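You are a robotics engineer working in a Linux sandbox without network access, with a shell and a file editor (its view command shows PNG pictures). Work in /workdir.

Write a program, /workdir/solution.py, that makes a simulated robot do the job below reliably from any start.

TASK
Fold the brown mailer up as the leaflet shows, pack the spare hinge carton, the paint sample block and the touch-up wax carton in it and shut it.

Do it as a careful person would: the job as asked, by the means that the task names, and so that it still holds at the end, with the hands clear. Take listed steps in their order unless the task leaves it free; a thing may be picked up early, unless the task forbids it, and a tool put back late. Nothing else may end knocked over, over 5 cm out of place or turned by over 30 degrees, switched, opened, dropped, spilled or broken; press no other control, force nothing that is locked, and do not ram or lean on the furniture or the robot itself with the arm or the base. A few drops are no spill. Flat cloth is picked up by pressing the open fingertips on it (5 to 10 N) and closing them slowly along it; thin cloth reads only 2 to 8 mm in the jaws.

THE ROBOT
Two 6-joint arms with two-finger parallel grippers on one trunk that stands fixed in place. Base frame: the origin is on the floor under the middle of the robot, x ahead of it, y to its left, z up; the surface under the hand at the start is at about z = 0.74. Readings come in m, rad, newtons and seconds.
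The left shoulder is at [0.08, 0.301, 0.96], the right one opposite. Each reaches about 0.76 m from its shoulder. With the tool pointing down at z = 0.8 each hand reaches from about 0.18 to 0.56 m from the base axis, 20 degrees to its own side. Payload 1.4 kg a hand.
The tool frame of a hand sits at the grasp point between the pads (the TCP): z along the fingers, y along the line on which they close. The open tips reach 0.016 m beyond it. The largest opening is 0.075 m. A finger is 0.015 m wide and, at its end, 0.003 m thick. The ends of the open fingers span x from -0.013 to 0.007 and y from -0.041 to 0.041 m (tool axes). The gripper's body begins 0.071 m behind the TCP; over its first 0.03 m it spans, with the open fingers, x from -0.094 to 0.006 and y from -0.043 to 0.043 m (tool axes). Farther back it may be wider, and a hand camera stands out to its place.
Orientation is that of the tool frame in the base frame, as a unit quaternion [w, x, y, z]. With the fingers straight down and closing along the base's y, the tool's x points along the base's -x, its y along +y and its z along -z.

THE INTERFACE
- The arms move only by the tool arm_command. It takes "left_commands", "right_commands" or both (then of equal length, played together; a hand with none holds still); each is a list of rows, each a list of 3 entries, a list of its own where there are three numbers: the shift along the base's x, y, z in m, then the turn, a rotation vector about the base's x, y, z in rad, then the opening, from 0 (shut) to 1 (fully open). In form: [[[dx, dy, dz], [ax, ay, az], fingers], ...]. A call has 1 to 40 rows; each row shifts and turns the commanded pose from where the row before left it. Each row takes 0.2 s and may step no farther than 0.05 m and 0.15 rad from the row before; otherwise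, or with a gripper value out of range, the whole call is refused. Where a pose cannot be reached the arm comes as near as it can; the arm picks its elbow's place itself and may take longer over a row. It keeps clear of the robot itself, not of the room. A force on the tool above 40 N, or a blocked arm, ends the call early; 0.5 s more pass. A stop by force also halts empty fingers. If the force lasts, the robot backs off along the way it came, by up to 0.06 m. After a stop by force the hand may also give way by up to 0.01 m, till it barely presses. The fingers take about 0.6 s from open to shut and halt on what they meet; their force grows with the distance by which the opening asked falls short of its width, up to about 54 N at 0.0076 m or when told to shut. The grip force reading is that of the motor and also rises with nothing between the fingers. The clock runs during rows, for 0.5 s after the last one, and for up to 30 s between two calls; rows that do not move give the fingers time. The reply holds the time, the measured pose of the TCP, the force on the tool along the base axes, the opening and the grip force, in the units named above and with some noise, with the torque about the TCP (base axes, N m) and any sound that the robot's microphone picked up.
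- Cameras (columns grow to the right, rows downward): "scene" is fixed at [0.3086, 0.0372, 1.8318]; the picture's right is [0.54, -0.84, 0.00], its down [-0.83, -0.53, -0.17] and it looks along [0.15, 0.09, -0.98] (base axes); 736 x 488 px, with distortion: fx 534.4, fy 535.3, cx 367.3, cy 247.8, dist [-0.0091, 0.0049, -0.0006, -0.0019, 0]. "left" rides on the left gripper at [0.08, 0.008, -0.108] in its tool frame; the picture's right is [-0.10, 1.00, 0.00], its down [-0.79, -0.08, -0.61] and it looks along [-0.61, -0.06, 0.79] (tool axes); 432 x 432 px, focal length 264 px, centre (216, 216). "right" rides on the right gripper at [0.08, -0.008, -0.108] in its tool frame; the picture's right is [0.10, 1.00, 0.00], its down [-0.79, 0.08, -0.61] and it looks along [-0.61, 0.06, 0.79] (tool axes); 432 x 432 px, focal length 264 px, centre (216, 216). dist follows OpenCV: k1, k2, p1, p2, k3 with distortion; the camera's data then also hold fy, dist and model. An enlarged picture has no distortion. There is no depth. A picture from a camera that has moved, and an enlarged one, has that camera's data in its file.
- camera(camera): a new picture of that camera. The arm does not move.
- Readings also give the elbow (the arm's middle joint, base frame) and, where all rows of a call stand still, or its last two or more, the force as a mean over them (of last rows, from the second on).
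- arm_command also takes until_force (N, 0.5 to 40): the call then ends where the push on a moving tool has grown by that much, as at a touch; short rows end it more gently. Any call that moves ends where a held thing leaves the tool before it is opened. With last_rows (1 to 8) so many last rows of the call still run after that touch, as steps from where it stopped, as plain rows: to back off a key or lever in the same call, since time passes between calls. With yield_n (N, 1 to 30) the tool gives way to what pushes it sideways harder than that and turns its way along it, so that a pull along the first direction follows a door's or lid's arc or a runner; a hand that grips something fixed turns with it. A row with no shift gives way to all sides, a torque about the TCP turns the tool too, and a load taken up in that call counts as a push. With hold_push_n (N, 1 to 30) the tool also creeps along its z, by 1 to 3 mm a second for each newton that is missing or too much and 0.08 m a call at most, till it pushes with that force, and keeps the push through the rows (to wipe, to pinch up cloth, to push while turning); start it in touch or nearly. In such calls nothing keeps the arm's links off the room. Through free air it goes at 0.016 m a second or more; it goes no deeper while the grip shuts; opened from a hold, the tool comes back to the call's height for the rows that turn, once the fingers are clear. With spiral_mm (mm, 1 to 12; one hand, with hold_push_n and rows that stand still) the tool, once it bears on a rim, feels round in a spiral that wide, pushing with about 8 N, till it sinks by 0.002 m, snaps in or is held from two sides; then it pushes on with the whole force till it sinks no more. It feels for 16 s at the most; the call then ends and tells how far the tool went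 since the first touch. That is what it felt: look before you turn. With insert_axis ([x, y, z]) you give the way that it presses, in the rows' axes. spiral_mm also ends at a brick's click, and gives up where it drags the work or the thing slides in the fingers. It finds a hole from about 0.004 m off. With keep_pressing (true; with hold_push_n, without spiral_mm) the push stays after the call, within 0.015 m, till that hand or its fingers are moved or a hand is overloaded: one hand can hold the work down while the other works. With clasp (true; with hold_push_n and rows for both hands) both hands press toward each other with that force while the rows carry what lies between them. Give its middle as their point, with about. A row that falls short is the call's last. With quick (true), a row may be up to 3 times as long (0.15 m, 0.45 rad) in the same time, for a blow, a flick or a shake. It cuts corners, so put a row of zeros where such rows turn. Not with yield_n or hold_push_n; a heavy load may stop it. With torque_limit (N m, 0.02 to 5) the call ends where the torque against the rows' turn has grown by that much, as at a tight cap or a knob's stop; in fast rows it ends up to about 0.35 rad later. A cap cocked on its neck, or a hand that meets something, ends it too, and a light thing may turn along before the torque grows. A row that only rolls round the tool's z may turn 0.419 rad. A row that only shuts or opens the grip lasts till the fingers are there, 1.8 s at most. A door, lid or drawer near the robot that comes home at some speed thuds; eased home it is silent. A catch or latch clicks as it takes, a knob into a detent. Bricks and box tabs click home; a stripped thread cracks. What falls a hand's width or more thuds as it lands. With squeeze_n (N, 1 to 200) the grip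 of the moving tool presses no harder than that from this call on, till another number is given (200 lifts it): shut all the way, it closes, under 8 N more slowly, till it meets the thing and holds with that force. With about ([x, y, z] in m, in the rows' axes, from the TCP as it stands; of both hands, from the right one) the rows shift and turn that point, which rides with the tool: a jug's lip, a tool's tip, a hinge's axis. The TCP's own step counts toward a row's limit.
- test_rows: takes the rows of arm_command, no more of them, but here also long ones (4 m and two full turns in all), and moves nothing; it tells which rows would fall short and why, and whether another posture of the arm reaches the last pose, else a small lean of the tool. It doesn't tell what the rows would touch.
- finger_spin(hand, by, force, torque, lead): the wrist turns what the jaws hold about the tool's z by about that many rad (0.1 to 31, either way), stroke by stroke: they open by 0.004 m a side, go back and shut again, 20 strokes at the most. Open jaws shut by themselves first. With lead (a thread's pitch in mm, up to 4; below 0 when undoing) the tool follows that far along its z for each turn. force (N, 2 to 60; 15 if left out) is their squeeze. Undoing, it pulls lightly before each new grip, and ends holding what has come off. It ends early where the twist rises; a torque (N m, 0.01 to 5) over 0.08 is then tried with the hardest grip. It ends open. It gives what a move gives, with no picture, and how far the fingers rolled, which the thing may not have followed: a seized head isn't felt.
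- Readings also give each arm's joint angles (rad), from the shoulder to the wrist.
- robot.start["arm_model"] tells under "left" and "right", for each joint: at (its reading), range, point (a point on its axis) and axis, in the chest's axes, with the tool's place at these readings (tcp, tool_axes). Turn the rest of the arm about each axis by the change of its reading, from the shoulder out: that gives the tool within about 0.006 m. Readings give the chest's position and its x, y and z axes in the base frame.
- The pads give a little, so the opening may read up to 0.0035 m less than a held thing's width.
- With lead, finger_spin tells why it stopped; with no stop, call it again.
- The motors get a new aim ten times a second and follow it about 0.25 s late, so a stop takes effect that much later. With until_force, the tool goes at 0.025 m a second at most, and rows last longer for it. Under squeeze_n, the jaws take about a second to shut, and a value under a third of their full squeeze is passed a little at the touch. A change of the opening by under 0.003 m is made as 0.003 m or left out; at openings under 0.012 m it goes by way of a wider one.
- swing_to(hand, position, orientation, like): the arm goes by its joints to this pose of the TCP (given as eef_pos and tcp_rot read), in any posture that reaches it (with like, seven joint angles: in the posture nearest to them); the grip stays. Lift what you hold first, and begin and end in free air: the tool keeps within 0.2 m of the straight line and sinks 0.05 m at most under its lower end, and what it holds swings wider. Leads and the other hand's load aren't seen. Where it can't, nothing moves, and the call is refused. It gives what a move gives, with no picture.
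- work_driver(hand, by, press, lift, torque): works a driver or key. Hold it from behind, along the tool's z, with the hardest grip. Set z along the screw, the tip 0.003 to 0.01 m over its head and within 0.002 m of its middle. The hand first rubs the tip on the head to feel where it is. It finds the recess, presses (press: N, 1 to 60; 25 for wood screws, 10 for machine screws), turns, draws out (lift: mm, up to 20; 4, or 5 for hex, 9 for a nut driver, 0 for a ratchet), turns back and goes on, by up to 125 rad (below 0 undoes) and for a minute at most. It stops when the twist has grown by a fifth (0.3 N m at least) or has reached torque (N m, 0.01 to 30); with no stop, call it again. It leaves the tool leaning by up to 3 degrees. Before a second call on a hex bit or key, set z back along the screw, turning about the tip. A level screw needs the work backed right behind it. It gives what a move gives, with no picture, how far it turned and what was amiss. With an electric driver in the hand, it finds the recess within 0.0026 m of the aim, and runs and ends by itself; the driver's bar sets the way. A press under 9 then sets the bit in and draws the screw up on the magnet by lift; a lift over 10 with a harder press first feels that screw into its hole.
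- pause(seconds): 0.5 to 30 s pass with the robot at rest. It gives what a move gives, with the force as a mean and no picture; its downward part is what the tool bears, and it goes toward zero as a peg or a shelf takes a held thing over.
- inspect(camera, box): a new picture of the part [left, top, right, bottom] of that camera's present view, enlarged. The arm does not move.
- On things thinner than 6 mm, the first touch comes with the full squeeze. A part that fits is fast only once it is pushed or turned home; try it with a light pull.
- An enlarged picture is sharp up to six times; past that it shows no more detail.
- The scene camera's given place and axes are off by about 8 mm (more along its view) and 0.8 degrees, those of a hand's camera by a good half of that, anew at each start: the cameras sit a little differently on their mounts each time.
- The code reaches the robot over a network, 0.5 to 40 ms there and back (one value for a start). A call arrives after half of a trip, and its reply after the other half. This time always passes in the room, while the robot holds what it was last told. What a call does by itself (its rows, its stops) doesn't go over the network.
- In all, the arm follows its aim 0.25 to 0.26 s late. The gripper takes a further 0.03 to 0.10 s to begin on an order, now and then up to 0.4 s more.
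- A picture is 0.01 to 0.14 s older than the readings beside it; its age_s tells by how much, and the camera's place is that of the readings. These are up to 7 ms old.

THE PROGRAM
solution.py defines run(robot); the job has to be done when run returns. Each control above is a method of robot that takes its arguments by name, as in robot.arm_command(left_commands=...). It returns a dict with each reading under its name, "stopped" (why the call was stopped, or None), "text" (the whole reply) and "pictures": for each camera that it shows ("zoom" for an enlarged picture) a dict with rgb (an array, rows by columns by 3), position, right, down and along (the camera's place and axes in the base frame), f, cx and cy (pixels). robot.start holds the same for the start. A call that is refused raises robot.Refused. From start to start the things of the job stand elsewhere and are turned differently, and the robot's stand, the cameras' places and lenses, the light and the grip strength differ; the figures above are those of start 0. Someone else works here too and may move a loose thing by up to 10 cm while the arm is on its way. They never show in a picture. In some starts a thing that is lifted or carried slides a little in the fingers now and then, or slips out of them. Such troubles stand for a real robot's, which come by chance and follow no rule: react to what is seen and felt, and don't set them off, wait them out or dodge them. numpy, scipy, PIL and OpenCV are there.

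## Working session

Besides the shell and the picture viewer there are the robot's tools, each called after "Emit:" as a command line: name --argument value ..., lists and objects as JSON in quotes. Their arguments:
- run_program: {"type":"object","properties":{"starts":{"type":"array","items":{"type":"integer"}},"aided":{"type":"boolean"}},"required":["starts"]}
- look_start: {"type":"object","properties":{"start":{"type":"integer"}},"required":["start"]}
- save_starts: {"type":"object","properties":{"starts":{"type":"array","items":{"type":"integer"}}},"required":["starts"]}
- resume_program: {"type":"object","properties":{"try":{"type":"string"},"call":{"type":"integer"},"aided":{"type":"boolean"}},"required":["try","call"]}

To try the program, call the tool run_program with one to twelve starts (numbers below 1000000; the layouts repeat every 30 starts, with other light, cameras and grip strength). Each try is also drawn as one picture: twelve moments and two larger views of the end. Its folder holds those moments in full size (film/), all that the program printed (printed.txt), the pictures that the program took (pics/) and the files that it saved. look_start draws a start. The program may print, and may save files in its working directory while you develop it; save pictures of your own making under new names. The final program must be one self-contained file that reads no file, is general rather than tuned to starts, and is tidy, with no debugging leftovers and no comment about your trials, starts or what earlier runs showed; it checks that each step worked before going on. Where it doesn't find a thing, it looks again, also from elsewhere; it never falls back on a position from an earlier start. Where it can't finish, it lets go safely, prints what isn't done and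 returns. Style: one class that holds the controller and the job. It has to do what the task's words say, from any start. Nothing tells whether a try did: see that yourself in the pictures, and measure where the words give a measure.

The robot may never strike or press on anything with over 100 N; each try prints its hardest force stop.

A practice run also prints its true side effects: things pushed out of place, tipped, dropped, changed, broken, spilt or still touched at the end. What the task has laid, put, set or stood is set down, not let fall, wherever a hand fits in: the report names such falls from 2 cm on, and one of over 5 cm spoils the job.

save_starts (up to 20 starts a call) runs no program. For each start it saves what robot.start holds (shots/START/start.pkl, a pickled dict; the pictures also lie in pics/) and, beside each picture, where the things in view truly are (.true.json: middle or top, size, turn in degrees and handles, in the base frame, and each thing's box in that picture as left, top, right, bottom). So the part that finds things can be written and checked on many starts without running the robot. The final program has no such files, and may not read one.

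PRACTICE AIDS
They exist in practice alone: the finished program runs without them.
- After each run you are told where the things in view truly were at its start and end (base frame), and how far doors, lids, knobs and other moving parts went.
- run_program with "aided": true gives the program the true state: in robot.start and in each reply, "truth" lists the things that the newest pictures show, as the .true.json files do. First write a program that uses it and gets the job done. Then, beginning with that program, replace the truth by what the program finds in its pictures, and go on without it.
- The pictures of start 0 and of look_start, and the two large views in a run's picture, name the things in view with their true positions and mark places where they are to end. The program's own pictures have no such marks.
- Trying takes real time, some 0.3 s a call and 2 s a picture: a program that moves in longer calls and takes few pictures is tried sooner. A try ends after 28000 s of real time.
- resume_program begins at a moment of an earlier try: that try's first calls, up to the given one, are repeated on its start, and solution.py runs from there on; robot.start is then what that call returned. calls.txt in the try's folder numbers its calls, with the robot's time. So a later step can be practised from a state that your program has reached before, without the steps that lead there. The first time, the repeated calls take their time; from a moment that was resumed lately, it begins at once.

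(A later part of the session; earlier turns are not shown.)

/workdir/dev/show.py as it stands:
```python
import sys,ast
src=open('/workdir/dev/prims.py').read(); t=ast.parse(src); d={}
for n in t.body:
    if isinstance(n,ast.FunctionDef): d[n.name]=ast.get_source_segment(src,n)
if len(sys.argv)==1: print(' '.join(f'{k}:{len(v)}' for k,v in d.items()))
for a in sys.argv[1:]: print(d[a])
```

```bash
cd /workdir; python3 dev/show.py roll6 lock drop flank pack spread hold_front leave_front wing flap shut3 2>&1; for f in k2 k3 k4; do echo "--- $f"; cat dev/$f.py; done
```

```text
def roll6(b,h,v0=-0.005,back=20):
    U,V,P=boxframe(b); s=-1 if h=='left' else 1; d=s*U; I=np.interp
    T=P(s*0.1015,v0,0.067)
    def Q(H,a,rad,la,bk,T,w):
        r,t=polar(d,a); R=att(d,la,bk); y=R[:,1]*np.sign(R[:,1]@d)
        return W(H+rad*r-0.004*t+y*w/2,R,w/0.075,F=T*t)
    def G(uo,z,w,la,F=(0,0,0)):
        R=att(d,la,back); y=R[:,1]*np.sign(R[:,1]@d)
        return W(P(s*uo,v0,z)-y*w/2,R,w/0.075,F=F)
    b.play(**{h:[Q(T,a,0.044,45-(a-90)/5,10+(a-90)*(back-10)/70,2+(a-90)/30,I(a,[90,140],[0.05,0.07])) for a in range(100,161,10)]},v=0.008,hold=2); ang(b,'over',h)
    b.play(**{h:[G(0.12,0.045,0.066,26,-3*d-3*Z),G(0.112,0.045,0.054,15,-3*d-4*Z),G(0.105,0.045,0.042,5,-2*d-5*Z)]},v=0.005,w=0.06,hold=2); ang(b,'down',h)
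    snd(b.play(**{h:[G(0.105,0.035,0.037,0,-2*d-6*Z)]},v=0.003,hold=2)); ang(b,'down2',h)
def lock(b,h):
    U,V,P=boxframe(b); s=-1 if h=='left' else 1; d=s*U
    def G(z,w,la,F=(0,0,0),back=20,v0=-0.005,n=None,g=None):
        R=att(d,la,back); y=R[:,1]*np.sign(R[:,1]@d)
        return W(P(s*(0.105+(0.066-z)*np.tan(D(-la))),v0,z)-y*w/2,R,w/0.075 if g is None else g,F=F,n=n)
    leave_in(b,other(h)); away(b,other(h))
    b.play(**{h:[G(0.025,0.038,-8,-3*Z,n=5),G(0.018,0.036,-14,-2*Z,n=5)]},hold=1,squeeze_n=200); ang(b,'lean',h)
    b.play(**{h:[G(0.018,0.028,-12,n=3),G(0.018,0.02,-8,n=3),G(0.018,0.014,-4,n=3),G(0.018,0.01,0,n=4,g=0)]},hold=3); ang(b,'hard',h)
    b.play(**{h:[W(g=0,F=-8*Z,n=4)]},hold=10,squeeze_n=5); ang(b,'soft',h)
    b.play(**{h:[W(n=3),W(g=0.5,n=4),W(P(s*0.1,-0.03,0.1))]},v=0.02,squeeze_n=200); ang(b,'free',h)
    U,V,P=boxframe(b)
    Rr=att(d,55,22); o=0.018*Rr[:,2]+0.008*Z
    b.play(**{h:W(P(s*0.097,-0.012,0.09)+o,Rr,0)})
    track(b,h,[W(P(s*0.097,-0.012,0.08)+o,Rr),W(P(s*0.097,-0.012,0.074)+o,Rr)],S=[U,V])
    b.mem['at']={h:-0.018}
    for f in(8,20):
        snd(b.play(**{h:[W(P(s*0.097,-0.012,0.068)+o,F=-f*Z,n=4)]},hold=2)); ang(b,'tip%d'%f,h)
    b.play(**{h:[W(n=4),W(P(s*0.097,-0.012,0.1)+o)]},v=0.015); ang(b,'off',h); b.mem['at']={}
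def drop(b,h):
    U,V,P=boxframe(b); s=-1 if h=='left' else 1; d=s*U
    snd(b.play(**{h:[W(g=0,F=-8*Z,n=4)]},hold=2,squeeze_n=5)); ang(b,'soft',h)
    snd(b.play(**{h:[W(g=0,F=-14*Z,n=4)]},hold=2,squeeze_n=5)); ang(b,'soft',h)
    snd(b.play(**{h:[W(g=0,F=-22*Z,n=4)]},hold=2,squeeze_n=5)); ang(b,'soft',h)
    b.play(**{h:[W(g=0.4,F=-8*Z,n=3),W(n=3),W(P(s*0.1,-0.03,0.1))]},v=0.02,squeeze_n=200); ang(b,'free',h)
def flank(b,h):
    U,V,P=boxframe(b); s=-1 if h=='left' else 1; d=s*U
    Rr=att(d,55,22); o=0.018*Rr[:,2]+0.008*Z
    b.play(**{h:W(P(s*0.097,-0.012,0.09)+o,Rr,0)})
    track(b,h,[W(P(s*0.097,-0.012,0.08)+o,Rr),W(P(s*0.097,-0.012,0.074)+o,Rr)],S=[U,V])
    b.mem['at']={h:-0.018}
    for f in(8,20):
        snd(b.play(**{h:[W(P(s*0.097,-0.012,0.068)+o,F=-f*Z,n=4)]},hold=2)); ang(b,'tip%d'%f,h)
    b.play(**{h:[W(n=4),W(P(s*0.097,-0.012,0.1)+o)]},v=0.015); ang(b,'off',h); b.mem['at']={}
def pack(b,h,name,u,back=23,off=0.02):
    t=b.T[name]; a=D(t['yaw']); x=np.array([np.cos(a),np.sin(a),0]); base=np.array([0.08,0.3 if h=='left' else -0.3,0])
    c=np.array(t['centre'][:2]+[0.746]); w=t['size'][1]
    if x@(base-c)<0: x=-x
    back=18; R=lean(x,back,x); c=c+off*x
    swing(b,h,c+0.10*Z,R,1)
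    track(b,h,[W(c+0.03*Z)],v=0.02)
    b.play(**{h:[W(c),W(g=0,n=6)]},v=0.01,squeeze_n=8,hold=3,log='grip')
    b.play(**{h:[W(c+0.10*Z)]},v=0.02,log='up')
    U,V,P=boxframe(b); R=lean(-V,back,-V); p=P(u,-off,0.009)
    swing(b,h,P(-0.22 if h=='left' else 0.22,-0.05,0.11),R); b.play(**{h:W(p+0.09*Z-0.02*V)},v=0.03)
    Fi=track(b,h,[W(p+0.07*Z),W(p+0.015*Z)],v=0.02); b.cam(h)
    b.play(**{h:[W(p,F=Fi-Z),W(g=(w+0.008)/0.075,F=Fi-Z,n=4)]},v=0.008,hold=1,log='put')
    b.play(**{h:[W(p+0.03*Z),W(p+0.10*Z-0.02*V)]},v=0.02); b.cam(h); b.play(**{h:W(P(-0.22 if h=='left' else 0.22,-0.05,0.11))},v=0.04); print(b.T[name]['centre'],b.T[name]['yaw'])
def spread(b,h):
    U,V,P=boxframe(b); R=lean(-V,23,-V); p=P(0,-0.003,0.009)
    b.play(**{h:W(p+0.09*Z-0.02*V,R,0)},v=0.04)
    Fi=track(b,h,[W(p+0.03*Z)],v=0.02)
    b.play(**{h:[W(p,F=Fi)]+[W(g=g,F=Fi,n=1) for g in np.linspace(0.1,0.66,8)]+[W(g=0.5,F=Fi,n=2),W(p+0.10*Z-0.01*V)]},v=0.015,log='spread'); b.cam(h)
def hold_front(b,h,f=12,u=0.062):
    U,V,P=boxframe(b); s=-1 if h=='left' else 1; d=s*U
    R=rv(U*D(4))@lean(d,48,d); p=P(s*0.052,-0.0625,0.045)
    swing(b,h,p+0.06*Z,R,0.6)
    Fi=track(b,h,[W(p+0.035*Z)],v=0.02)
    b.play(**{h:[W(p,F=Fi),W(g=0,F=Fi,n=6),W(F=Fi-f*Z,n=3)]},v=0.015,squeeze_n=35,log='hold')
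def leave_front(b,h):
    p=b.goal[h].p; b.play(**{h:[W(n=3),W(g=0.5,n=4),W(p+0.06*Z)]},v=0.02)
def wing(b,h,z=0.13,rad=0.046):
    U,V,P=boxframe(b); s=-1 if h=='left' else 1; d=s*U; La=b.T['lid']['now']; I=np.interp
    H=P(s*0.092,0.0625,0.0663); R=lean(d,55,-d); name='LR'[s>0]+'LW'; show=[h+' lid wing','lid']
    def G(a,g,out=0):
        Ra=rv(-s*Z*D(a)); R1=Ra@lean(d,45,d); return W(H+rv(U*D(La))@(0.078*Z+Ra@(0.028*d))-out*R1[:,2],R1,g)
    def Q(a,T,gap=0):
        c,k=np.cos(D(a)),np.sin(D(a)); r=c*d-k*V; t=-c*V-k*d; l=I(a,[45,80,140],[La,La+1,La-5])
        w=0.06 if a<90 else 0.014+rad*k
        return W(H+rv(U*D(l))@((z-0.0663)*Z+rad*r)-(0.004+gap)*t+V*(w/2+0.0015),R,w/0.075,F=T*t)
    expect(b,name); w=G(0,0.6,0.06)
    swing(b,h,w.p+0.04*d-0.05*V,w.R,0.6); b.play(**{h:[w,G(0,0.6)]},v=0.02,hold=1,log='at')
    b.play(**{h:[W(g=0,n=6)]},squeeze_n=30,log='pinch')
    track(b,h,[G(a,0) for a in(20,40,60,75,90,100)],fmax=4,gain=0.5,show=show)
    b.play(**{h:[G(75,0),G(48,0),G(48,0.5),W(n=2),G(48,0.5,0.06)]},v=0.02,log='twisted')
    p=b.goal[h].p; b.play(**{h:W(p+0.05*d)}); w=Q(50,0,0.025); swing(b,h,w.p+0.08*d,w.R,w.g); Fi=track(b,h,[w,w],v=0.03)
    track(b,h,[Q(a,4*min(1,(a-50)/50)) for a in range(50,151,10)],Fi=Fi,fmax=6,gain=0.6,show=show)
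    b.play(**{h:[W(H+rv(U*D(La))@((z-0.0663)*Z-0.037*d-0.003*V),g=0,n=5)]},squeeze_n=15,hold=2,log='pinch')
    b.play(**{h:[Q(a,0) for a in(150,120,90,75)]},v=0.015,log='back'); p=b.goal[h].p
    b.play(**{h:[W(p+0.09*d),W(p+0.12*d-0.1*V)]},v=0.03,log='off'); expect(b,'',**{name:90})
def flap(b,h,top=82,back=58,rad=0.036):
    U,V,P=boxframe(b); s=-1 if h=='left' else 1; d=s*U; La=b.T['lid']['now']; I=np.interp
    H=P(s*0.03,0.0625,0.0663); R0=lean(d,27,d)
    def Q(a,l,g=None,out=0,T=0,ah=None):
        Ra=rv(U*D(a)); Rl=rv(U*D(l)); R=rv(U*D(a if ah is None else ah))@R0
        return W(H+Rl@(0.12*Z)+Ra@(rad*Z)-out*R[:,2],R,g,F=T*Rl@V)
    expect(b,'TF'); w=Q(La,La,0.9,ah=28)
    swing(b,h,w.p-0.06*V+0.05*Z,w.R,0.9); Fi=track(b,h,[W(w.p+0.05*Z-0.01*V),W(w.p+0.04*Z)],v=0.02); b.play(**{h:W(w.p,F=Fi)},v=0.02,hold=1,log='at')
    b.play(**{h:[W(g=0,n=6)]},squeeze_n=30,log='pinch'); expect(b,'TF L RLW LLW')
    track(b,h,[Q(25+k*(top-25),La+k*(-back-La),T=4.5*min(1,4*k)) for k in np.linspace(0,1,11)[1:]],fmax=7,gain=0.5,show=['tuck flap','lid',h+' lid wing']); b.cam(h)
    b.take(b.robot.pause(seconds=10)); print(b.angles())
    b.play(**{h:[Q(75,-40,T=3),Q(62,-20,T=1)]},w=0.1,v=0.015)
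    b.play(**{h:[Q(70,-8,ah=58)]},w=0.1,v=0.015,hold=2,squeeze_n=10,log='up')
    w=Q(74,-8,0.5,ah=58)
    b.play(**{h:[W(w.p,g=0.5,n=3),W(w.p-0.06*w.R[:,2])]},w=0.1,hold=1,log='off'); expect(b,'',TF=80,L=-10)
def shut3(b,h,rad=0.031,side=27,wv=0.033,top=70):
    U,V,P=boxframe(b); s=-1 if h=='left' else 1; d=s*U; o=other(h); La=b.T['lid']['now']; f0=b.T['tuck flap']['now']; I=np.interp
    H=P(s*0.025,0.0625,0.0663); R0=lean(d,side,d); show=['tuck flap','lid']
    def Q(f,T,gap=0):
        l=I(f,[86,130],[La,La+8]); ah=I(f,[86,130],[18,4]); R=rv(U*D(ah))@R0; y=rv(U*D(ah))@V
        e=rv(U*D(l))@Z; r=rv(U*D(l+f))@Z; n=np.cross(r,U); K=0.12*e+rad*r
        w=rad*np.sin(D(l+f-ah))+I(f,[100,135],[0.024,0.014])
        return W(H+K+(0.005+gap)*n+y*(w/2+0.0015),R,w/0.075,F=-T*unit(K))
    def G(l,T=3,w=wv,out=0,up=0):
        Ql=rv(U*D(l)); R=rv(U*D(min(l,55)-up))@R0
        return W(H+Ql@(0.094*Z-(wv/2-0.002)*V)-out*R[:,2],R,w/0.075,F=-T*Z)
    def A(L,T,gap=0):
        e,t=polar(-V,90-L); R=att(-d,35,0)
        return W(P(0,0.0625,0.0663)-0.035*d+0.085*e+(0.003+gap)*t-corner(R,-t),R,0,F=-T*t)
    expect(b,'TF'); w=Q(f0,0,0.02)
    swing(b,h,w.p+0.02*Z,w.R,w.g); Fi=track(b,h,[w,w],v=0.02); expect(b,'TF L RLW LLW')
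    Fi=track(b,h,[Q(f,min(4,(f-f0)/10)) for f in np.linspace(f0,128,5)],Fi=Fi,fmax=5,gain=0.5,show=show)
    Fi=track(b,h,[G(l) for l in(-5,5,15,22)],Fi=Fi,fmax=4,gain=0.4,show=show); b.cam(h)
    leave_front(b,o); home(b,o)
    Fi=track(b,h,[G(l) for l in(30,40,48,55,61,66,top,top)],Fi=Fi,fmax=3,gain=0.4,show=show); b.cam(h); print(b.angles()); La=max(60,b.T['lid']['now']); expect(b,'TF L RLW LLW',TF=120,L=La)
    w=A(La,0,0.02); swing(b,o,w.p+0.03*Z-0.02*d,w.R,0); Fi=track(b,o,[w,w]); b.play(**{o:W(A(La,2).p,F=Fi-2*Z)},v=0.01,hold=2,log='on'); b.cam(o)
    b.play(**{h:[G(top-3,0,out=0.015),G(top-3,0,out=0.04,up=10),G(top-3,0,out=0.08,up=30)]},v=0.01,log='off'); b.cam(h)
    for L,f in((76,3),(82,6),(88,8),(90,12),(90,20)):
        snd(b.play(**{o:A(L,f)},v=0.008,hold=2,log='press'))
    b.take(b.robot.pause(seconds=12)); b.cam(h)
    b.play(**{o:[W(n=4),A(90,0,0.06)]},v=0.01,hold=3,log='off'); b.cam(h)
--- k2
def main(robot):
    b=Rob(robot); b.restore(83); U,V,P=boxframe(b); L,R='left','right'; d=U; h=R; s=1
    expect(b,"ROW RWT RIW RFE RBE LFE LBE FW")
    def G(uo,z,w,la,F=(0,0,0),back=20,v0=-0.005,n=None):
        R=att(d,la,back); y=R[:,1]*np.sign(R[:,1]@d)
        return W(P(s*uo,v0,z)-y*w/2,R,w/0.075,F=F,n=n)
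    for z,w,la in((0.03,0.03,0),(0.026,0.024,0),(0.022,0.019,0),(0.02,0.015,0),(0.02,0.011,0),(0.02,0.005,0)):
        snd(b.play(right=[G(0.105,z,w,la,-3*Z-1*d,n=5)],hold=2,squeeze_n=20)); ang(b,'w%.0f'%(w*1000))
    b.cam(R)
    snd(b.play(right=[W(F=-15*Z,n=4)],hold=2)); ang(b,'press')
    snd(b.play(right=[W(n=3),W(g=0.6,n=6)],hold=2)); ang(b,'free')
    b.cam(R)
--- k3
def main(robot):
    b=Rob(robot); b.restore(86); U,V,P=boxframe(b); L,R='left','right'; d=U; h=R; s=1
    expect(b,"ROW RWT RIW RFE RBE LFE LBE FW")
    p=b.goal[R].p
    for sq in(25,16,10,6,4):
        snd(b.play(right=[W(p,g=0,F=-8*Z,n=4)],hold=4,squeeze_n=sq)); ang(b,'sq%d'%sq); print(b.r['right_grasp_force'])
    snd(b.play(right=[W(n=3),W(g=1,n=6)],hold=2)); ang(b,'free')
    b.cam(R)
--- k4
def main(robot):
    b=Rob(robot); b.restore(88); U,V,P=boxframe(b); L,R='left','right'; d=U; h=R; s=1
    expect(b,"ROW RWT RIW RFE RBE")
    b.play(right=[W(P(0.1,-0.03,0.1))],v=0.02)
    Rr=att(d,55,22); o=0.018*Rr[:,2]+0.008*Z
    b.play(right=W(P(0.097,-0.012,0.09)+o,Rr,0))
    track(b,R,[W(P(0.097,-0.012,0.08)+o,Rr),W(P(0.097,-0.012,0.074)+o,Rr)],S=[U,V]); b.cam(R)
    b.mem['at']={R:-0.018}
    for f in(5,12,20,28):
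        snd(b.play(right=[W(P(0.097,-0.012,0.068)+o,F=-f*Z,n=4)],hold=2)); ang(b,'tip%d'%f)
    b.cam(R)
    b.play(right=[W(n=4),W(P(0.097,-0.012,0.09)+o)],v=0.015); ang(b,'Roff')
```

```bash
cd /workdir; python3 dev/show.py att hold_in leave_in ear back_up home side_under prebend roll5 track 2>&1; ls runs | tail -30; cat dev/dry.py dev/geo.py
```

```text
def att(d,a,back):
    """lean toward d by a, then tip the hand toward the robot by back"""
    x=natural(None,d)
    return rv(np.cross(Z,x)*D(back))@lean(d,a,x)
def hold_in(b,h,u=-0.03,v=-0.012,f=15):
    U,V,P=boxframe(b); s=1 if h=='left' else -1
    R=att(-s*U,9,20); p=P(s*u,v,0.003)
    swing(b,h,p-0.036*V+0.1*Z,R,0)
    Fi=track(b,h,[W(p+0.025*Z-0.009*V),W(p+0.006*Z-0.002*V,n=3)],v=0.02,S=[U,V])
    b.play(**{h:[W(p,F=Fi-3*Z,n=2),W(F=Fi-f*Z,n=3)]},v=0.02,log='hold')
def leave_in(b,h):
    U,V,P=boxframe(b); p=b.goal[h].p
    b.play(**{h:[W(n=3),W(p+0.025*Z-0.009*V),W(p-0.036*V+0.1*Z)]},v=0.02)
def ear(b,h,sv,z=0.022,rad=0.036,dwell=3):
    U,V,P=boxframe(b); s=-1 if h=='left' else 1; d=s*U; n=-sv*V
    name='LR'[s>0]+'FB'[sv>0]+'E'; I=np.interp; T0=0.07/rad
    show=[h+(' back' if sv>0 else ' front')+' ear',('back' if sv>0 else 'front')+' wall'] if sv>0 else None
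    def Q(a,T,gap=0):
        c,k=np.cos(D(a)),np.sin(D(a)); r=c*d+k*n; t=c*n-k*d
        H=P(s*0.100,sv*I(a,[90,170],[0.0635,0.066]),z)
        R=att(d,I(a,[0,75,110,170],[45,40,38,10]),I(a,[0,45,90,120],[0,15,38,52]))@rv(Z*s*D(I(a,[0,60,110,140],[20,38,38,20]))) if sv>0 else att(d,I(a,[0,75,110,150],[35,40,40,36]),I(a,[0,45,110,160],[28,25,2,-10]))@rv(Z*s*D(I(a,[0,45,90,150],[72,65,42,58])))
        return W(H+I(a,[100,150],[rad,0.042])*r-(0.0015+gap)*t-corner(R,t),R,0,F=T*t)
    w=Q(-12,0,0.02); expect(b,name)
    b.play(**{h:[W(w.p+0.06*d+0.08*Z,w.R,0),W(w.p+0.05*d+0.01*Z),w]},v=0.03,w=0.14)
    Fi=track(b,h,[Q(a,T0*min(1,(a+12)/25)) for a in list(range(-12,143,14))+([146] if sv>0 else [156,170,175])],fmax=4,gain=0.5)
    if sv>0: b.take(b.robot.pause(seconds=10)); b.cam(h); print(b.angles())
    b.play(**{h:[Q(145,1.8),Q(130,1.2),Q(110,0.6),Q(90,0),Q(80,0,0.008)]},v=0.008,hold=1,log='earback')
    p=b.goal[h].p
    b.play(**{h:[W(p+0.04*d+0.01*Z),W(p+0.06*d+0.08*Z-0.03*V)]},v=0.03); expect(b,'',**{name:90})
def back_up(b,h):
    U,V,P=boxframe(b); s=-1 if h=='left' else 1; d=s*U
    R=att(d,50,0)@rv(Z*s*D(38)); o=corner(R,-V)
    Q=lambda v,F=0,u=0.082,z=0.032: W(P(s*u,v,z)-o,R,0,F=-F*V)
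    b.play(**{h:[Q(0.0,u=0.2,z=0.07),Q(0.10,u=0.19,z=0.04),Q(0.10)]},v=0.03,w=0.14)
    track(b,h,[Q(0.08),Q(0.07,1),Q(0.063,2),Q(0.059,2.5),Q(0.057,2.5)],fmax=4.5,gain=0.5); print('wallup',b.angles())
    b.play(**{h:[Q(0.063,0.5),Q(0.077)]},v=0.003)
    b.play(**{h:[Q(0.10),Q(0.10,u=0.19,z=0.04),Q(0.0,u=0.2,z=0.07)]},v=0.03,log='walloff')
def home(b,h):
    U,V,P=boxframe(b); s=-1 if h=='left' else 1
    b.play(**{h:[W(P(s*0.2,-0.07,0.14),att(s*U,10,10))]},v=0.04,w=0.14)
def side_under(b,h,v0=-0.02):
    U,V,P=boxframe(b); s=-1 if h=='left' else 1; d=s*U; o=other(h)
    R=lean(-V,6,-d); p=P(-s*0.04,-0.071,0.042)
    swing(b,o,p+0.07*Z,R,0.6)
    b.play(**{o:[W(p),W(g=0,n=6)]},v=0.015,squeeze_n=15,log='pinch')
    b.play(**{o:[W(P(-s*0.04,-0.0615,0.042)),W(P(-s*0.04,-0.058,0.075))]},v=0.01,hold=2,log='up')
    under(b,h,P(s*0.1032,v0,0),d,0.1345,deep=0.02)
    b.play(**{o:[W(P(-s*0.04,-0.0615,0.046)),W(P(-s*0.04,-0.0615,0.042),lean(V,6,-d),F=-4*Z,n=4)]},v=0.015,hold=1,log='down')
    b.play(**{o:[W(g=0.5,n=4),W(p+0.07*Z)]},v=0.015,log='open')
    hold_in(b,o,f=18)
def prebend(b,h,v0=-0.015):
    U,V,P=boxframe(b); s=-1 if h=='left' else 1; d=s*U
    H=P(s*0.1032,v0,0.0015)
    def Q(a,T,off=0.004):
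        r,t=polar(d,a); return W(H+0.112*r-off*t,att(d,55,a/9),0,F=T*t)
    b.play(**{h:[Q(a,2*min(1,a/18)) for a in range(6,91,12)]},v=0.012,hold=2,log='wall90')
    b.play(**{h:[Q(70,1),Q(50,0),Q(40,0,0.012)]},v=0.012,hold=2,log='back')
def roll5(b,h,a0=39,v0=-0.005,back=20,w=0.05,fresh=False):
    U,V,P=boxframe(b); s=-1 if h=='left' else 1; d=s*U
    H=P(s*0.1032,v0,0.0015); T=P(s*0.1015,v0,0.067)
    def Q(H,a,rad,la,bk,T,N=0):
        r,t=polar(d,a); R=att(d,la,bk); y=R[:,1]*np.sign(R[:,1]@d)
        return W(H+rad*r-0.004*t+y*w/2,R,w/0.075,F=T*t-N*r)
    def G(uo,z,w,la,F=(0,0,0)):
        R=att(d,la,back); y=R[:,1]*np.sign(R[:,1]@d)
        return W(P(s*uo,v0,z)-y*w/2,R,w/0.075,F=F)
    if fresh:
        def Q0(a,la,bk,T,w):
            r,t=polar(d,a); R=att(d,la,bk); y=R[:,1]*np.sign(R[:,1]@d)
            return W(H+0.112*r-0.004*t+y*w/2,R,w/0.075,F=T*t)
        b.play(**{h:[Q0(a,55-a/6,a/6,2*min(1,a/18),w*np.clip((a-15)/45,0,1)) for a in range(6,61,6)]},v=0.012,hold=1); ang(b,'wall60',h); a0=60
        b.play(**{h:[Q(H,a,0.112,45,10,2,N=1.0*(a-a0)/30) for a in np.linspace(a0,90,4)]},v=0.012,hold=1)
    else:
        q=Q(H,a0-4,0.112,45,10,0)
        swing(b,h,q.p+0.05*d+0.08*Z,q.R,q.g)
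        b.play(**{h:[W(q.p+0.05*d,q.R,q.g),q]},v=0.02)
        b.play(**{h:[Q(H,a,0.112,45,10,2*(a-a0)/45,N=1.0*(a-a0)/45) for a in np.linspace(a0,90,7)]},v=0.012,hold=2)
    ang(b,'wall90',h)
    b.play(**{h:[Q(T,a,0.044,45-(a-90)/5,10+(a-90)*(back-10)/70,2+(a-90)/30) for a in range(100,161,10)]},v=0.008,hold=2); ang(b,'over',h)
    b.play(**{h:[G(0.105,0.055,0.048,28,-4*d-2*Z),G(0.105,0.055,0.042,15,-3*d-4*Z),G(0.105,0.05,0.04,5,-3*d-5*Z)]},v=0.005,w=0.06,hold=2); ang(b,'down',h)
    snd(b.play(**{h:[G(0.105,0.035,0.037,0,-2*d-6*Z)]},v=0.003,hold=2)); ang(b,'down2',h)
def track(b,h,ws,fmax=6,S=np.eye(3),Fi=None,gain=0.7,v=0.01,show=None,**kw):
    """follows ws, one call each, learning the load"""
    Fi=np.zeros(3) if Fi is None else Fi; S=np.array(S).T
    for w in ws:
        F=w.F+Fi; n=np.linalg.norm(F[:2])
        F[:2]*=min(1,fmax/max(n,1e-6)); F[2]=w.F[2]+np.clip(Fi[2],-4,5); Fi=F-w.F
        snd(b.play(**{h:W(w.p,w.R,w.g,F,w.n)},v=v,**kw))
        e=b.goal[h].p-b.tip(h)
        if np.linalg.norm(S.T@e)>0.02: print('blocked',e,b.angles()); raise Halt()
        if show: print('  ',np.round(-1000*e).astype(int),F.round(1),*['%.0f'%b.T.get(k,{'now':0})['now'] for k in show])
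        Fi=Fi+gain*S@np.linalg.solve(S.T@compliance(b,h)@S,S.T@e)
    return Fi
098_start16
099_start16
100_start16
101_start16
102_start16
103_start16
104_start16
105_start16
106_start16
107_start16
108_start16
109_start16
110_start16
111_start16
112_start12
112_start16
112_start3
112_start7
113_start16
113_start3
113_start7
114_start16
114_start3
114_start7
115_start3
116_start11
116_start12
116_start17
116_start19
116_start24
"""dry.py [start] [time]: runs solution.py on a fake robot (kinematics and clearance only)"""
import sys,pickle,json,numpy as np,os,io,contextlib
sys.path.insert(0,'/workdir'); sys.path.insert(0,'/workdir/dev'); os.makedirs('/tmp/dry',exist_ok=True); os.chdir('/tmp/dry')
import solution as S, geo
from scipy.spatial import cKDTree
from scipy.spatial.transform import Rotation as Rot
st=int(sys.argv[1]) if len(sys.argv)>1 else 16
class Fake:
    Refused=RuntimeError
    def __init__(s):
        s.start=pickle.load(open(f'/workdir/shots/{st}/start.pkl','rb'))
        s.start['truth']=json.load(open(f'/workdir/shots/{st}/pics/000_scene.true.json'))['things']
        s.start['time']=float(sys.argv[2]) if len(sys.argv)>2 else 0
        s.r=dict(s.start); s.r.pop('truth'); s.r.pop('pictures')
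        if s.start['time']: s.start['truth']=[]
    def arm_command(s,**kw):
        s.r=dict(s.r)
        for h in('left','right'):
            rows=kw.get(h+'_commands')
            if not rows: continue
            n=len(rows)
            b=S.BOT; g=b.goal[h]
            s.r[h+'_eef_pos']=list(g.p-0.016*g.R[:,2]); q=Rot.from_matrix(g.R).as_quat(); s.r[h+'_tcp_rot']=[q[3],*q[:3]]
        s.r['time']+=0.2*n+0.5
        return s.r
    def camera(s,camera): return dict(pictures={camera:s.start['pictures'][camera]})
    def inspect(s,camera,box): return dict(pictures={'zoom':s.start['pictures'][camera]})
    def pause(s,seconds): return s.r
o=S.Rob.__init__
def init(s,r): o(s,r); S.BOT=s; s.check=check
def check(b,qs,log):
    ab=lambda n:''.join(w[0] for w in n.split()).upper()
    ang={ab(n):t['now'] for n,t in b.T.items() if 'now' in t}; ang.update(b.mem.get('ang',{}))
    F=geo.frames(ang); U,V,P=S.boxframe(b); B=np.stack([U,V,S.Z],1); hit={}
    skip=b.mem.get('skip','').split()
    n=len(next(iter(qs.values())))
    for i in range(n):
        C={h:geo.cloud(b.A[h],*(qs[h][i] if h in qs else (b.q[h],b.g[h]))) for h in b.A}
        for h in qs:
            for k,X in C[h].items():
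                Y=(X-P(0,0,0))@B
                if k!='tip' and Y[:,2].min()<0.004: hit[h[0],k,'table']=min(hit.get((h[0],k,'table'),(9,)),(Y[:,2].min(),i))
                for pn in geo.PAN:
                    if pn in skip or (k=='tip' and pn=='B'): continue
                    d=geo.dist(pn,F,Y).min()
                    if d<0.007: hit[h[0],k,pn]=min(hit.get((h[0],k,pn),(9,)),(max(d,0),i))
        d=cKDTree(np.concatenate(list(C['left'].values()))).query(np.concatenate(list(C['right'].values())),distance_upper_bound=0.03)[0].min()
        if d<0.03: hit['l','r','']=min(hit.get(('l','r',''),(9,)),(d,i))
    if hit: print('IK~',log or sys._getframe(2).f_code.co_name+':%d'%sys._getframe(2).f_lineno,' '.join(f'{h}.{k}/{p}={d*1000:.0f}@{i+1}' for (h,k,p),(d,i) in hit.items()),'of',n)
S.Rob.__init__=init
buf=io.StringIO()
with contextlib.redirect_stdout(buf): S.run(Fake())
L=buf.getvalue().splitlines(); print(len(L),'lines;',*[l for l in L if l.startswith(('IK','halt'))],'| last: '+str([l[:12] for l in L[-2:]]),sep='\n')
"""card panels and hand shapes for offline clearance checks"""
import numpy as np
from scipy.spatial.transform import Rotation as Rot
from scipy.spatial import cKDTree
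def _p(name,parent,hinge,out,pts): return name,(parent,np.array(hinge)/1e3,np.array(out,float),np.array(pts)/1e3)
PAN=dict([_p('B',None,(0,0),(0,1),[(-103,-61.5),(103,-61.5),(103,61.5),(-103,61.5)]),
 _p('FW','B',(0,-61.5),(0,-1),[(-100,-61.5),(100,-61.5),(100,-126),(-100,-126)]),
 _p('BW','B',(0,61.5),(0,1),[(-100,61.5),(100,61.5),(100,126.3),(-100,126.3)]),
 _p('L','BW',(0,126.3),(0,1),[(-92,126.3),(92,126.3),(92,246.1),(-92,246.1)]),
 _p('TF','L',(0,246.1),(0,1),[(-87,246.1),(87,246.1),(87,285),(82,298),(69,303),(-69,303),(-82,298),(-87,285)])])
for n,s in(('L',-1),('R',1)):
    m=lambda pts,t=1:[(s*a,t*b) for a,b in pts]
    ear=[(100,124.5),(132,122.5),(157,109),(157,68),(154,64.8),(100,64.5)]
    PAN.update([_p(n+'FE','FW',(s*100,0),(s,0),m(ear,-1)),_p(n+'BE','BW',(s*100,0),(s,0),m(ear)),
     _p(n+'LW','L',(s*92,0),(s,0),m([(92,238),(147,219),(147,178),(136,158),(122,142),(107,131),(92,128)])),
     _p(n+'OW','B',(s*103.2,0),(s,0),m([(103.2,-62.8),(168.2,-62.8),(168.2,62.8),(103.2,62.8)])),
     _p(n+'WT',n+'OW',(s*168.2,0),(s,0),m([(168.2,-59.5),(175.2,-59.5),(175.2,59.5),(168.2,59.5)])),
     _p(n+'IW',n+'WT',(s*175.2,0),(s,0),m([(175.2,-59.5),(237.7,-56.5),(237.7,56.5),(175.2,59.5)]))])
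def frames(ang):
    F={}
    for n,(par,h,o,pts) in PAN.items():
        if par is None: F[n]=(np.eye(3),np.array([0,0,0.0015])); continue
        R0,t0=F[par]; ax=np.cross([*o,0],[0,0,1]); Q=Rot.from_rotvec(ax*np.radians(ang.get(n,0))).as_matrix(); h=np.array([*h,0])
        F[n]=(R0@Q,t0+R0@(h-Q@h))
    return F
def dist(n,F,X):
    R,t=F[n]; Y=(X-t)@R; P=PAN[n][3]; a=P; b=np.roll(P,-1,0); e=b-a
    d=Y[:,None,:2]-a; k=np.clip((d*e).sum(-1)/(e*e).sum(-1),0,1); de=np.linalg.norm(d-k[...,None]*e,axis=-1).min(1)
    cr=e[:,0]*d[...,1]-e[:,1]*d[...,0]; ins=(cr>=0).all(1)|(cr<=0).all(1)
    return np.hypot(np.where(ins,0,de),Y[:,2])-0.0015
def cyl(a,b,r,st=0.007):
    a,b=np.array(a,float),np.array(b,float); L=np.linalg.norm(b-a); z=(b-a)/L; x=np.cross(z,[0.3,0.5,0.8]); x/=np.linalg.norm(x); y=np.cross(z,x)
    th=np.linspace(0,2*np.pi,max(4,int(2*np.pi*r/st)),endpoint=False)
    return (a+np.linspace(0,L,int(L/st)+2)[:,None,None]*z+r*(np.cos(th)[:,None]*x+np.sin(th)[:,None]*y)).reshape(-1,3)
def hand(w):
    H={'tip':[],'fing':[],'plate':[]}
    for t in np.arange(0,0.0871,0.003):
        x0=max(-0.094,-0.007-max(0,t-0.005)*1.05); th=min(0.024,0.003+0.268*t)
        for sg in(-1,1):
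            for x,k in((0.006,'fing'),(x0,'plate'),((x0+0.006)/2,'fing')):
                for y in(w/2,w/2+th): H['tip' if t<0.01 else k].append((x,sg*y,0.016-t))
    Y=max(0.045,w/2+0.024)
    g=np.array([(x,y,z) for x in np.linspace(-0.094,0.006,15) for y in np.linspace(-Y,Y,15) for z in np.linspace(-0.101,-0.071,5)])
    H['body']=g[(np.abs(g[:,0]+0.044)>0.049)|(np.abs(g[:,1])>Y-1e-6)|(g[:,2]>-0.072)]
    H['motor']=cyl((-0.044,0,-0.1),(-0.044,0,-0.2),0.029)
    H['cam']=np.r_[cyl((0.074,0,-0.12),(0.102,0,-0.12),0.016),cyl((-0.015,0,-0.12),(0.074,0,-0.12),0.005)]
    return {k:np.array(v) for k,v in H.items()}
_H={}
def cloud(A,q,g):
    p,R,P,Ax=A.fk(q); w=round(g*0.075,3)
    if w not in _H: _H[w]=hand(w)
    C={k:p+v@R.T for k,v in _H[w].items()}
    C['wrist']=np.r_[cyl(P[4],P[4]+0.053*Ax[4],0.03),cyl(P[3]-0.035*Ax[3],P[3]+0.035*Ax[3],0.031),cyl(P[4]+0.02*Ax[4],P[3],0.025)]
    C['arm']=cyl(P[3],P[3]+0.6*(P[2]-P[3]),0.028,0.012)
    return C
```

View /workdir/start0/pics/000_scene.png

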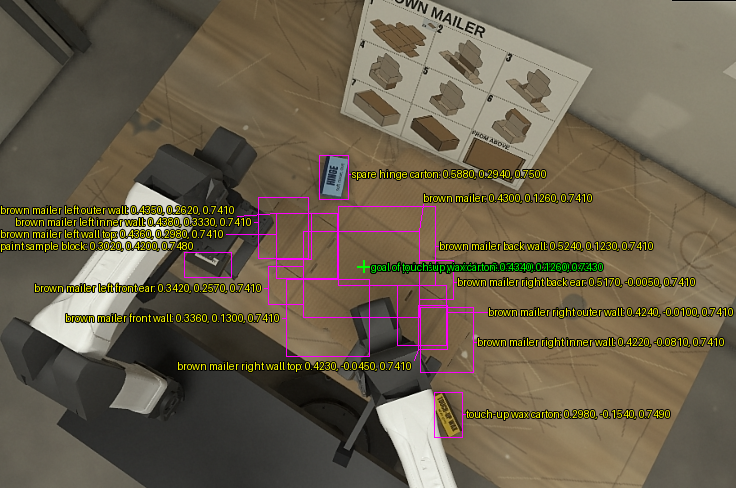

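```bash
cd /workdir; grep -n "def play" -A32 dev/lib.py | head -60; python3 dev/show.py swing; cat dev/g2.py dev/g3.py | head -60; tail -5 runs/116_start17/log.txt | cut -c1-300
```

```text
129:    def play(s,left=None,right=None,v=0.025,w=0.1,hold=0,log=None,**kw):
130-        paths={h:p if isinstance(p,list) else [p] for h,p in(('left',left),('right',right)) if p is not None}
131-        pts={h:[] for h in paths}
132-        for i in range(max(len(p) for p in paths.values())):
133-            seg={}; k=1
134-            for h,p in paths.items():
135-                a=s.goal[h]; b=p[i] if i<len(p) else a
136-                b=W(a.p if b.p is None else np.array(b.p,float),a.R if b.R is None else b.R,a.g if b.g is None else b.g,b.F,b.n if i<len(p) else None)
137-                seg[h]=(a,b,lg(b.R@a.R.T)); s.goal[h]=b
138-                k=max(k,b.n or math.ceil(max(np.linalg.norm(b.p-a.p)/v,np.linalg.norm(seg[h][2])/w)-1e-6))
139-            for h,(a,b,r) in seg.items():
140-                for t in np.arange(1,k+1)/k: pts[h].append((a.p+t*(b.p-a.p),rv(t*r)@a.R,b.g,a.F+t*(b.F-a.F)))
141-        cm={}; qs={h:[] for h in pts}
142-        for h in pts:
143-            A=s.A[h]; cm[h]=[]; worst=0; tight=(9,0)
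144-            for p,R,g,F in pts[h]:
145-                p=p+s.off[h]
146-                q,e=A.ik(p-TIP*R[:,2],R,s.q[h])
147-                if e>worst: worst=e; bad=(q,p,R[:,2])
148-                s.fr[h]=np.clip(s.fr[h]+(q-s.q[h])/0.002,-1,1); s.q[h]=q; qs[h].append((q,g))
149-                _,_,P,Ax=A.fk(q); pf=p+s.mem.get('at',{}).get(h,0)*R[:,2]; c=p+R@[0.088,0,-0.136]
150-                if max(c[0]-0.195,c[2]-0.9)<0 or p[0]<0.23: tight=min(tight,(-1,round(c[0],3)))
151-                qc=q+DB*s.fr[h]+(np.cross(Ax,pf-P)@F)/KP
152-                mg=np.minimum(qc-A.rng[:,0],A.rng[:,1]-qc); tight=min(tight,(round(mg.min(),2),int(mg.argmin())))
153-                qc=np.clip(qc,A.rng[:,0]+0.003,A.rng[:,1]-0.003)
154-                cm[h].append(A.fk(qc)[:2]+(g,))
155-            if tight[0]<0.06: print('IKtight',log,h,*tight)
156-            if worst>0.003: print('IK',log,h,round(worst,3),*bad); raise Halt()
157-        if hasattr(s,'check'): s.check(s,qs,log)
158-        r=s.go(**cm,v=0.049,w=0.149,hold=hold,**kw)
159-        s.snaps[r['time']]=s.snap(); pickle.dump(s.snaps,open('snaps.pkl','wb'))
160-        if log is not None: log='%s[%.1f]'%(log,r['time'])
161-        if log is not None:
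def swing(b,h,p,R,g=None):
    A=b.A[h]; q0=b.q[h]
    sols=[A.ik(np.array(p)-TIP*R[:,2],R,np.r_[q0[:5],r]) for r in(q0[5],1.5,-1.5)]
    q,e=min(sols,key=lambda x:round(x[1],3))
    if e>0.003: print('IKswing',h,e,q,p); raise Halt()
    n=int(np.abs(q-q0).max()/0.3)+1; ws=[]
    for k in np.arange(1,n+1)/n:
        a,Rk=A.fk(q0+k*(q-q0))[:2]; ws.append(W(a+TIP*Rk[:,2],Rk,g))
    b.play(**{h:ws},v=0.04,w=0.14)
def main(robot):
    b=Rob(robot); b.restore(34); U,V,P=boxframe(b); h='left'; d=V
    def trial(la,ti,ya,N,hv,v,tau,angles):
        x=natural(h,d); c=-x; H=P(-0.02,hv,0); L=0.303-hv
        R=rv(np.cross(c,-d)*D(ya))@rv(np.cross(c,-Z)*D(ti))@lean(d,la,x)
        o=R@np.array([-0.006 if ti>0 else 0.004,0.0375*np.sign(R[:,1]@d),0])
        Q=lambda p,F=(0,0,0),n=None: W(p-o,R,1,F=F,n=n)
        b.play(**{h:[Q(H+(L+0.018)*d+0.04*Z)]},v=0.04,w=0.14)
        b.play(**{h:[Q(H+(L+0.016)*d),W(F=-3*Z,n=3)]},v=0.012,hold=3)
        z0=(b.tip(h)-b.goal[h].p)[2]; H=H+z0*Z
        b.play(**{h:[Q(H+L*d,-2.5*Z-3*d,4),W(F=-N*d-2.5*Z,n=4),Q(H+L*d+0.002*Z,-N*d,2)]},v=0.005)
        out=[]; last=''
        for al in angles:
            c,s=np.cos(D(al)),np.sin(D(al)); r=c*d+s*Z; t=c*Z-s*d
            b.play(**{h:[Q(H+0.004*Z+L*r,-N*r+tau/L*min(1,al/18)*t)]},v=v,hold=1)
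            e=b.tip(h)-b.goal[h].p; a=[b.T[k]['now'] for k in('back wall','lid','tuck flap')]
            if sum(a)<al*0.5: out.append('X%d'%al); break
            last='%d: %d %d %d e%d,%d F%d,%d'%(al,*a,e@d*1000,e[2]*1000,b.force(h)@d,b.force(h)[2])
        out.append(last)
        p=b.goal[h].p
        b.play(left=[W(n=4),W(p+0.03*V),W(P(0,0.35,p[2]-0.74+0.03))],v=0.02,hold=2)
        a=[b.T[k]['now'] for k in('back wall','lid','tuck flap')]
        print(la,ti,ya,N,hv,v,*out,'rest',a,'t',b.r['time'])
        return sum(a)>3
    A=(4,8,12,16,20,24,28,32,36,40)
    for t in ((12,-15,-12,7,0.0615,0.003,0.3,A),(12,-15,-12,9,0.1263,0.003,0.3,A),(5,-15,-12,9,0.1263,0.003,0.3,A),(15,0,0,9,0.1263,0.002,0.3,A)):
        if trial(*t): break
def tipbox(h,y,k=22):
    s=1 if h=='left' else -1
    c=np.array([0.08,0.008*s,-0.108]); r=np.array([-0.1*s,1,0]); dn=np.array([-0.79,-0.08*s,-0.61]); al=np.array([-0.61,-0.06*s,0.79])
    d=np.array([0,y,0.016])-c; u=216+264*(d@r)/(d@al); v=216+264*(d@dn)/(d@al)
    return [int(u-k),int(v-k),int(u+k),int(v+k)]
def main(robot):
    b=Rob(robot); b.restore(34); U,V,P=boxframe(b); h='left'; d=V
    def trial(la,ti,ya,N,hv,v,tau,angles):
        x=natural(h,d); c=-x; H=P(-0.02,hv,0); L=0.303-hv
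        R=rv(np.cross(c,-d)*D(ya))@rv(np.cross(c,-Z)*D(ti))@lean(d,la,x)
        o=R@np.array([-0.006 if ti>0 else 0.004,0.0375*np.sign(R[:,1]@d),0])
        Q=lambda p,F=(0,0,0),n=None: W(p-o,R,1,F=F,n=n)
        b.play(**{h:[Q(H+(L+0.018)*d+0.04*Z)]},v=0.04,w=0.14)
        b.play(**{h:[Q(H+(L+0.016)*d),W(F=-3*Z,n=3)]},v=0.012,hold=3)
        z0=(b.tip(h)-b.goal[h].p)[2]; H=H+z0*Z
        b.play(**{h:[Q(H+L*d,-2.5*Z-3*d,4),W(F=-N*d-2.5*Z,n=4)]},v=0.005,hold=1)
        box=tipbox(h,0.0375*np.sign(R[:,1]@d)); robot.inspect(camera=h,box=box)
        b.play(**{h:[Q(H+L*d+0.002*Z,-N*d,2)]})
        for al in angles:
            c,s=np.cos(D(al)),np.sin(D(al)); r=c*d+s*Z; t=c*Z-s*d
            b.play(**{h:[Q(H+0.004*Z+L*r,-N*r+tau/L*min(1,al/18)*t)]},v=v,hold=1,log='a%d'%al)
            robot.inspect(camera=h,box=box)
    trial(12,-15,-12,7,0.0615,0.003,0.3,(2,5,8,12,16,20,24))
#77    rest<calibrate r e[ 0 -2  3] F[0 0 0] w0   @549,-4/72
#78 shot scene True
#78 [ 0.022 -0.002 -0.005 -0.053  0.017  0.017 -0.002 -0.002 -0.009  0.01   0.004  0.003 -0.021 -0.005  0.008 -0.016 -0.004  0.01  -0.004 -0.001  0.001  0.007  0.001  0.004  0.     0.     0.     0.
  0.     0.    -0.007 -0.009  0.012 -0.004  0.014  0.017  0.     0.     0.   ]
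#80 SNAP calibrated  @549,-4/72
```

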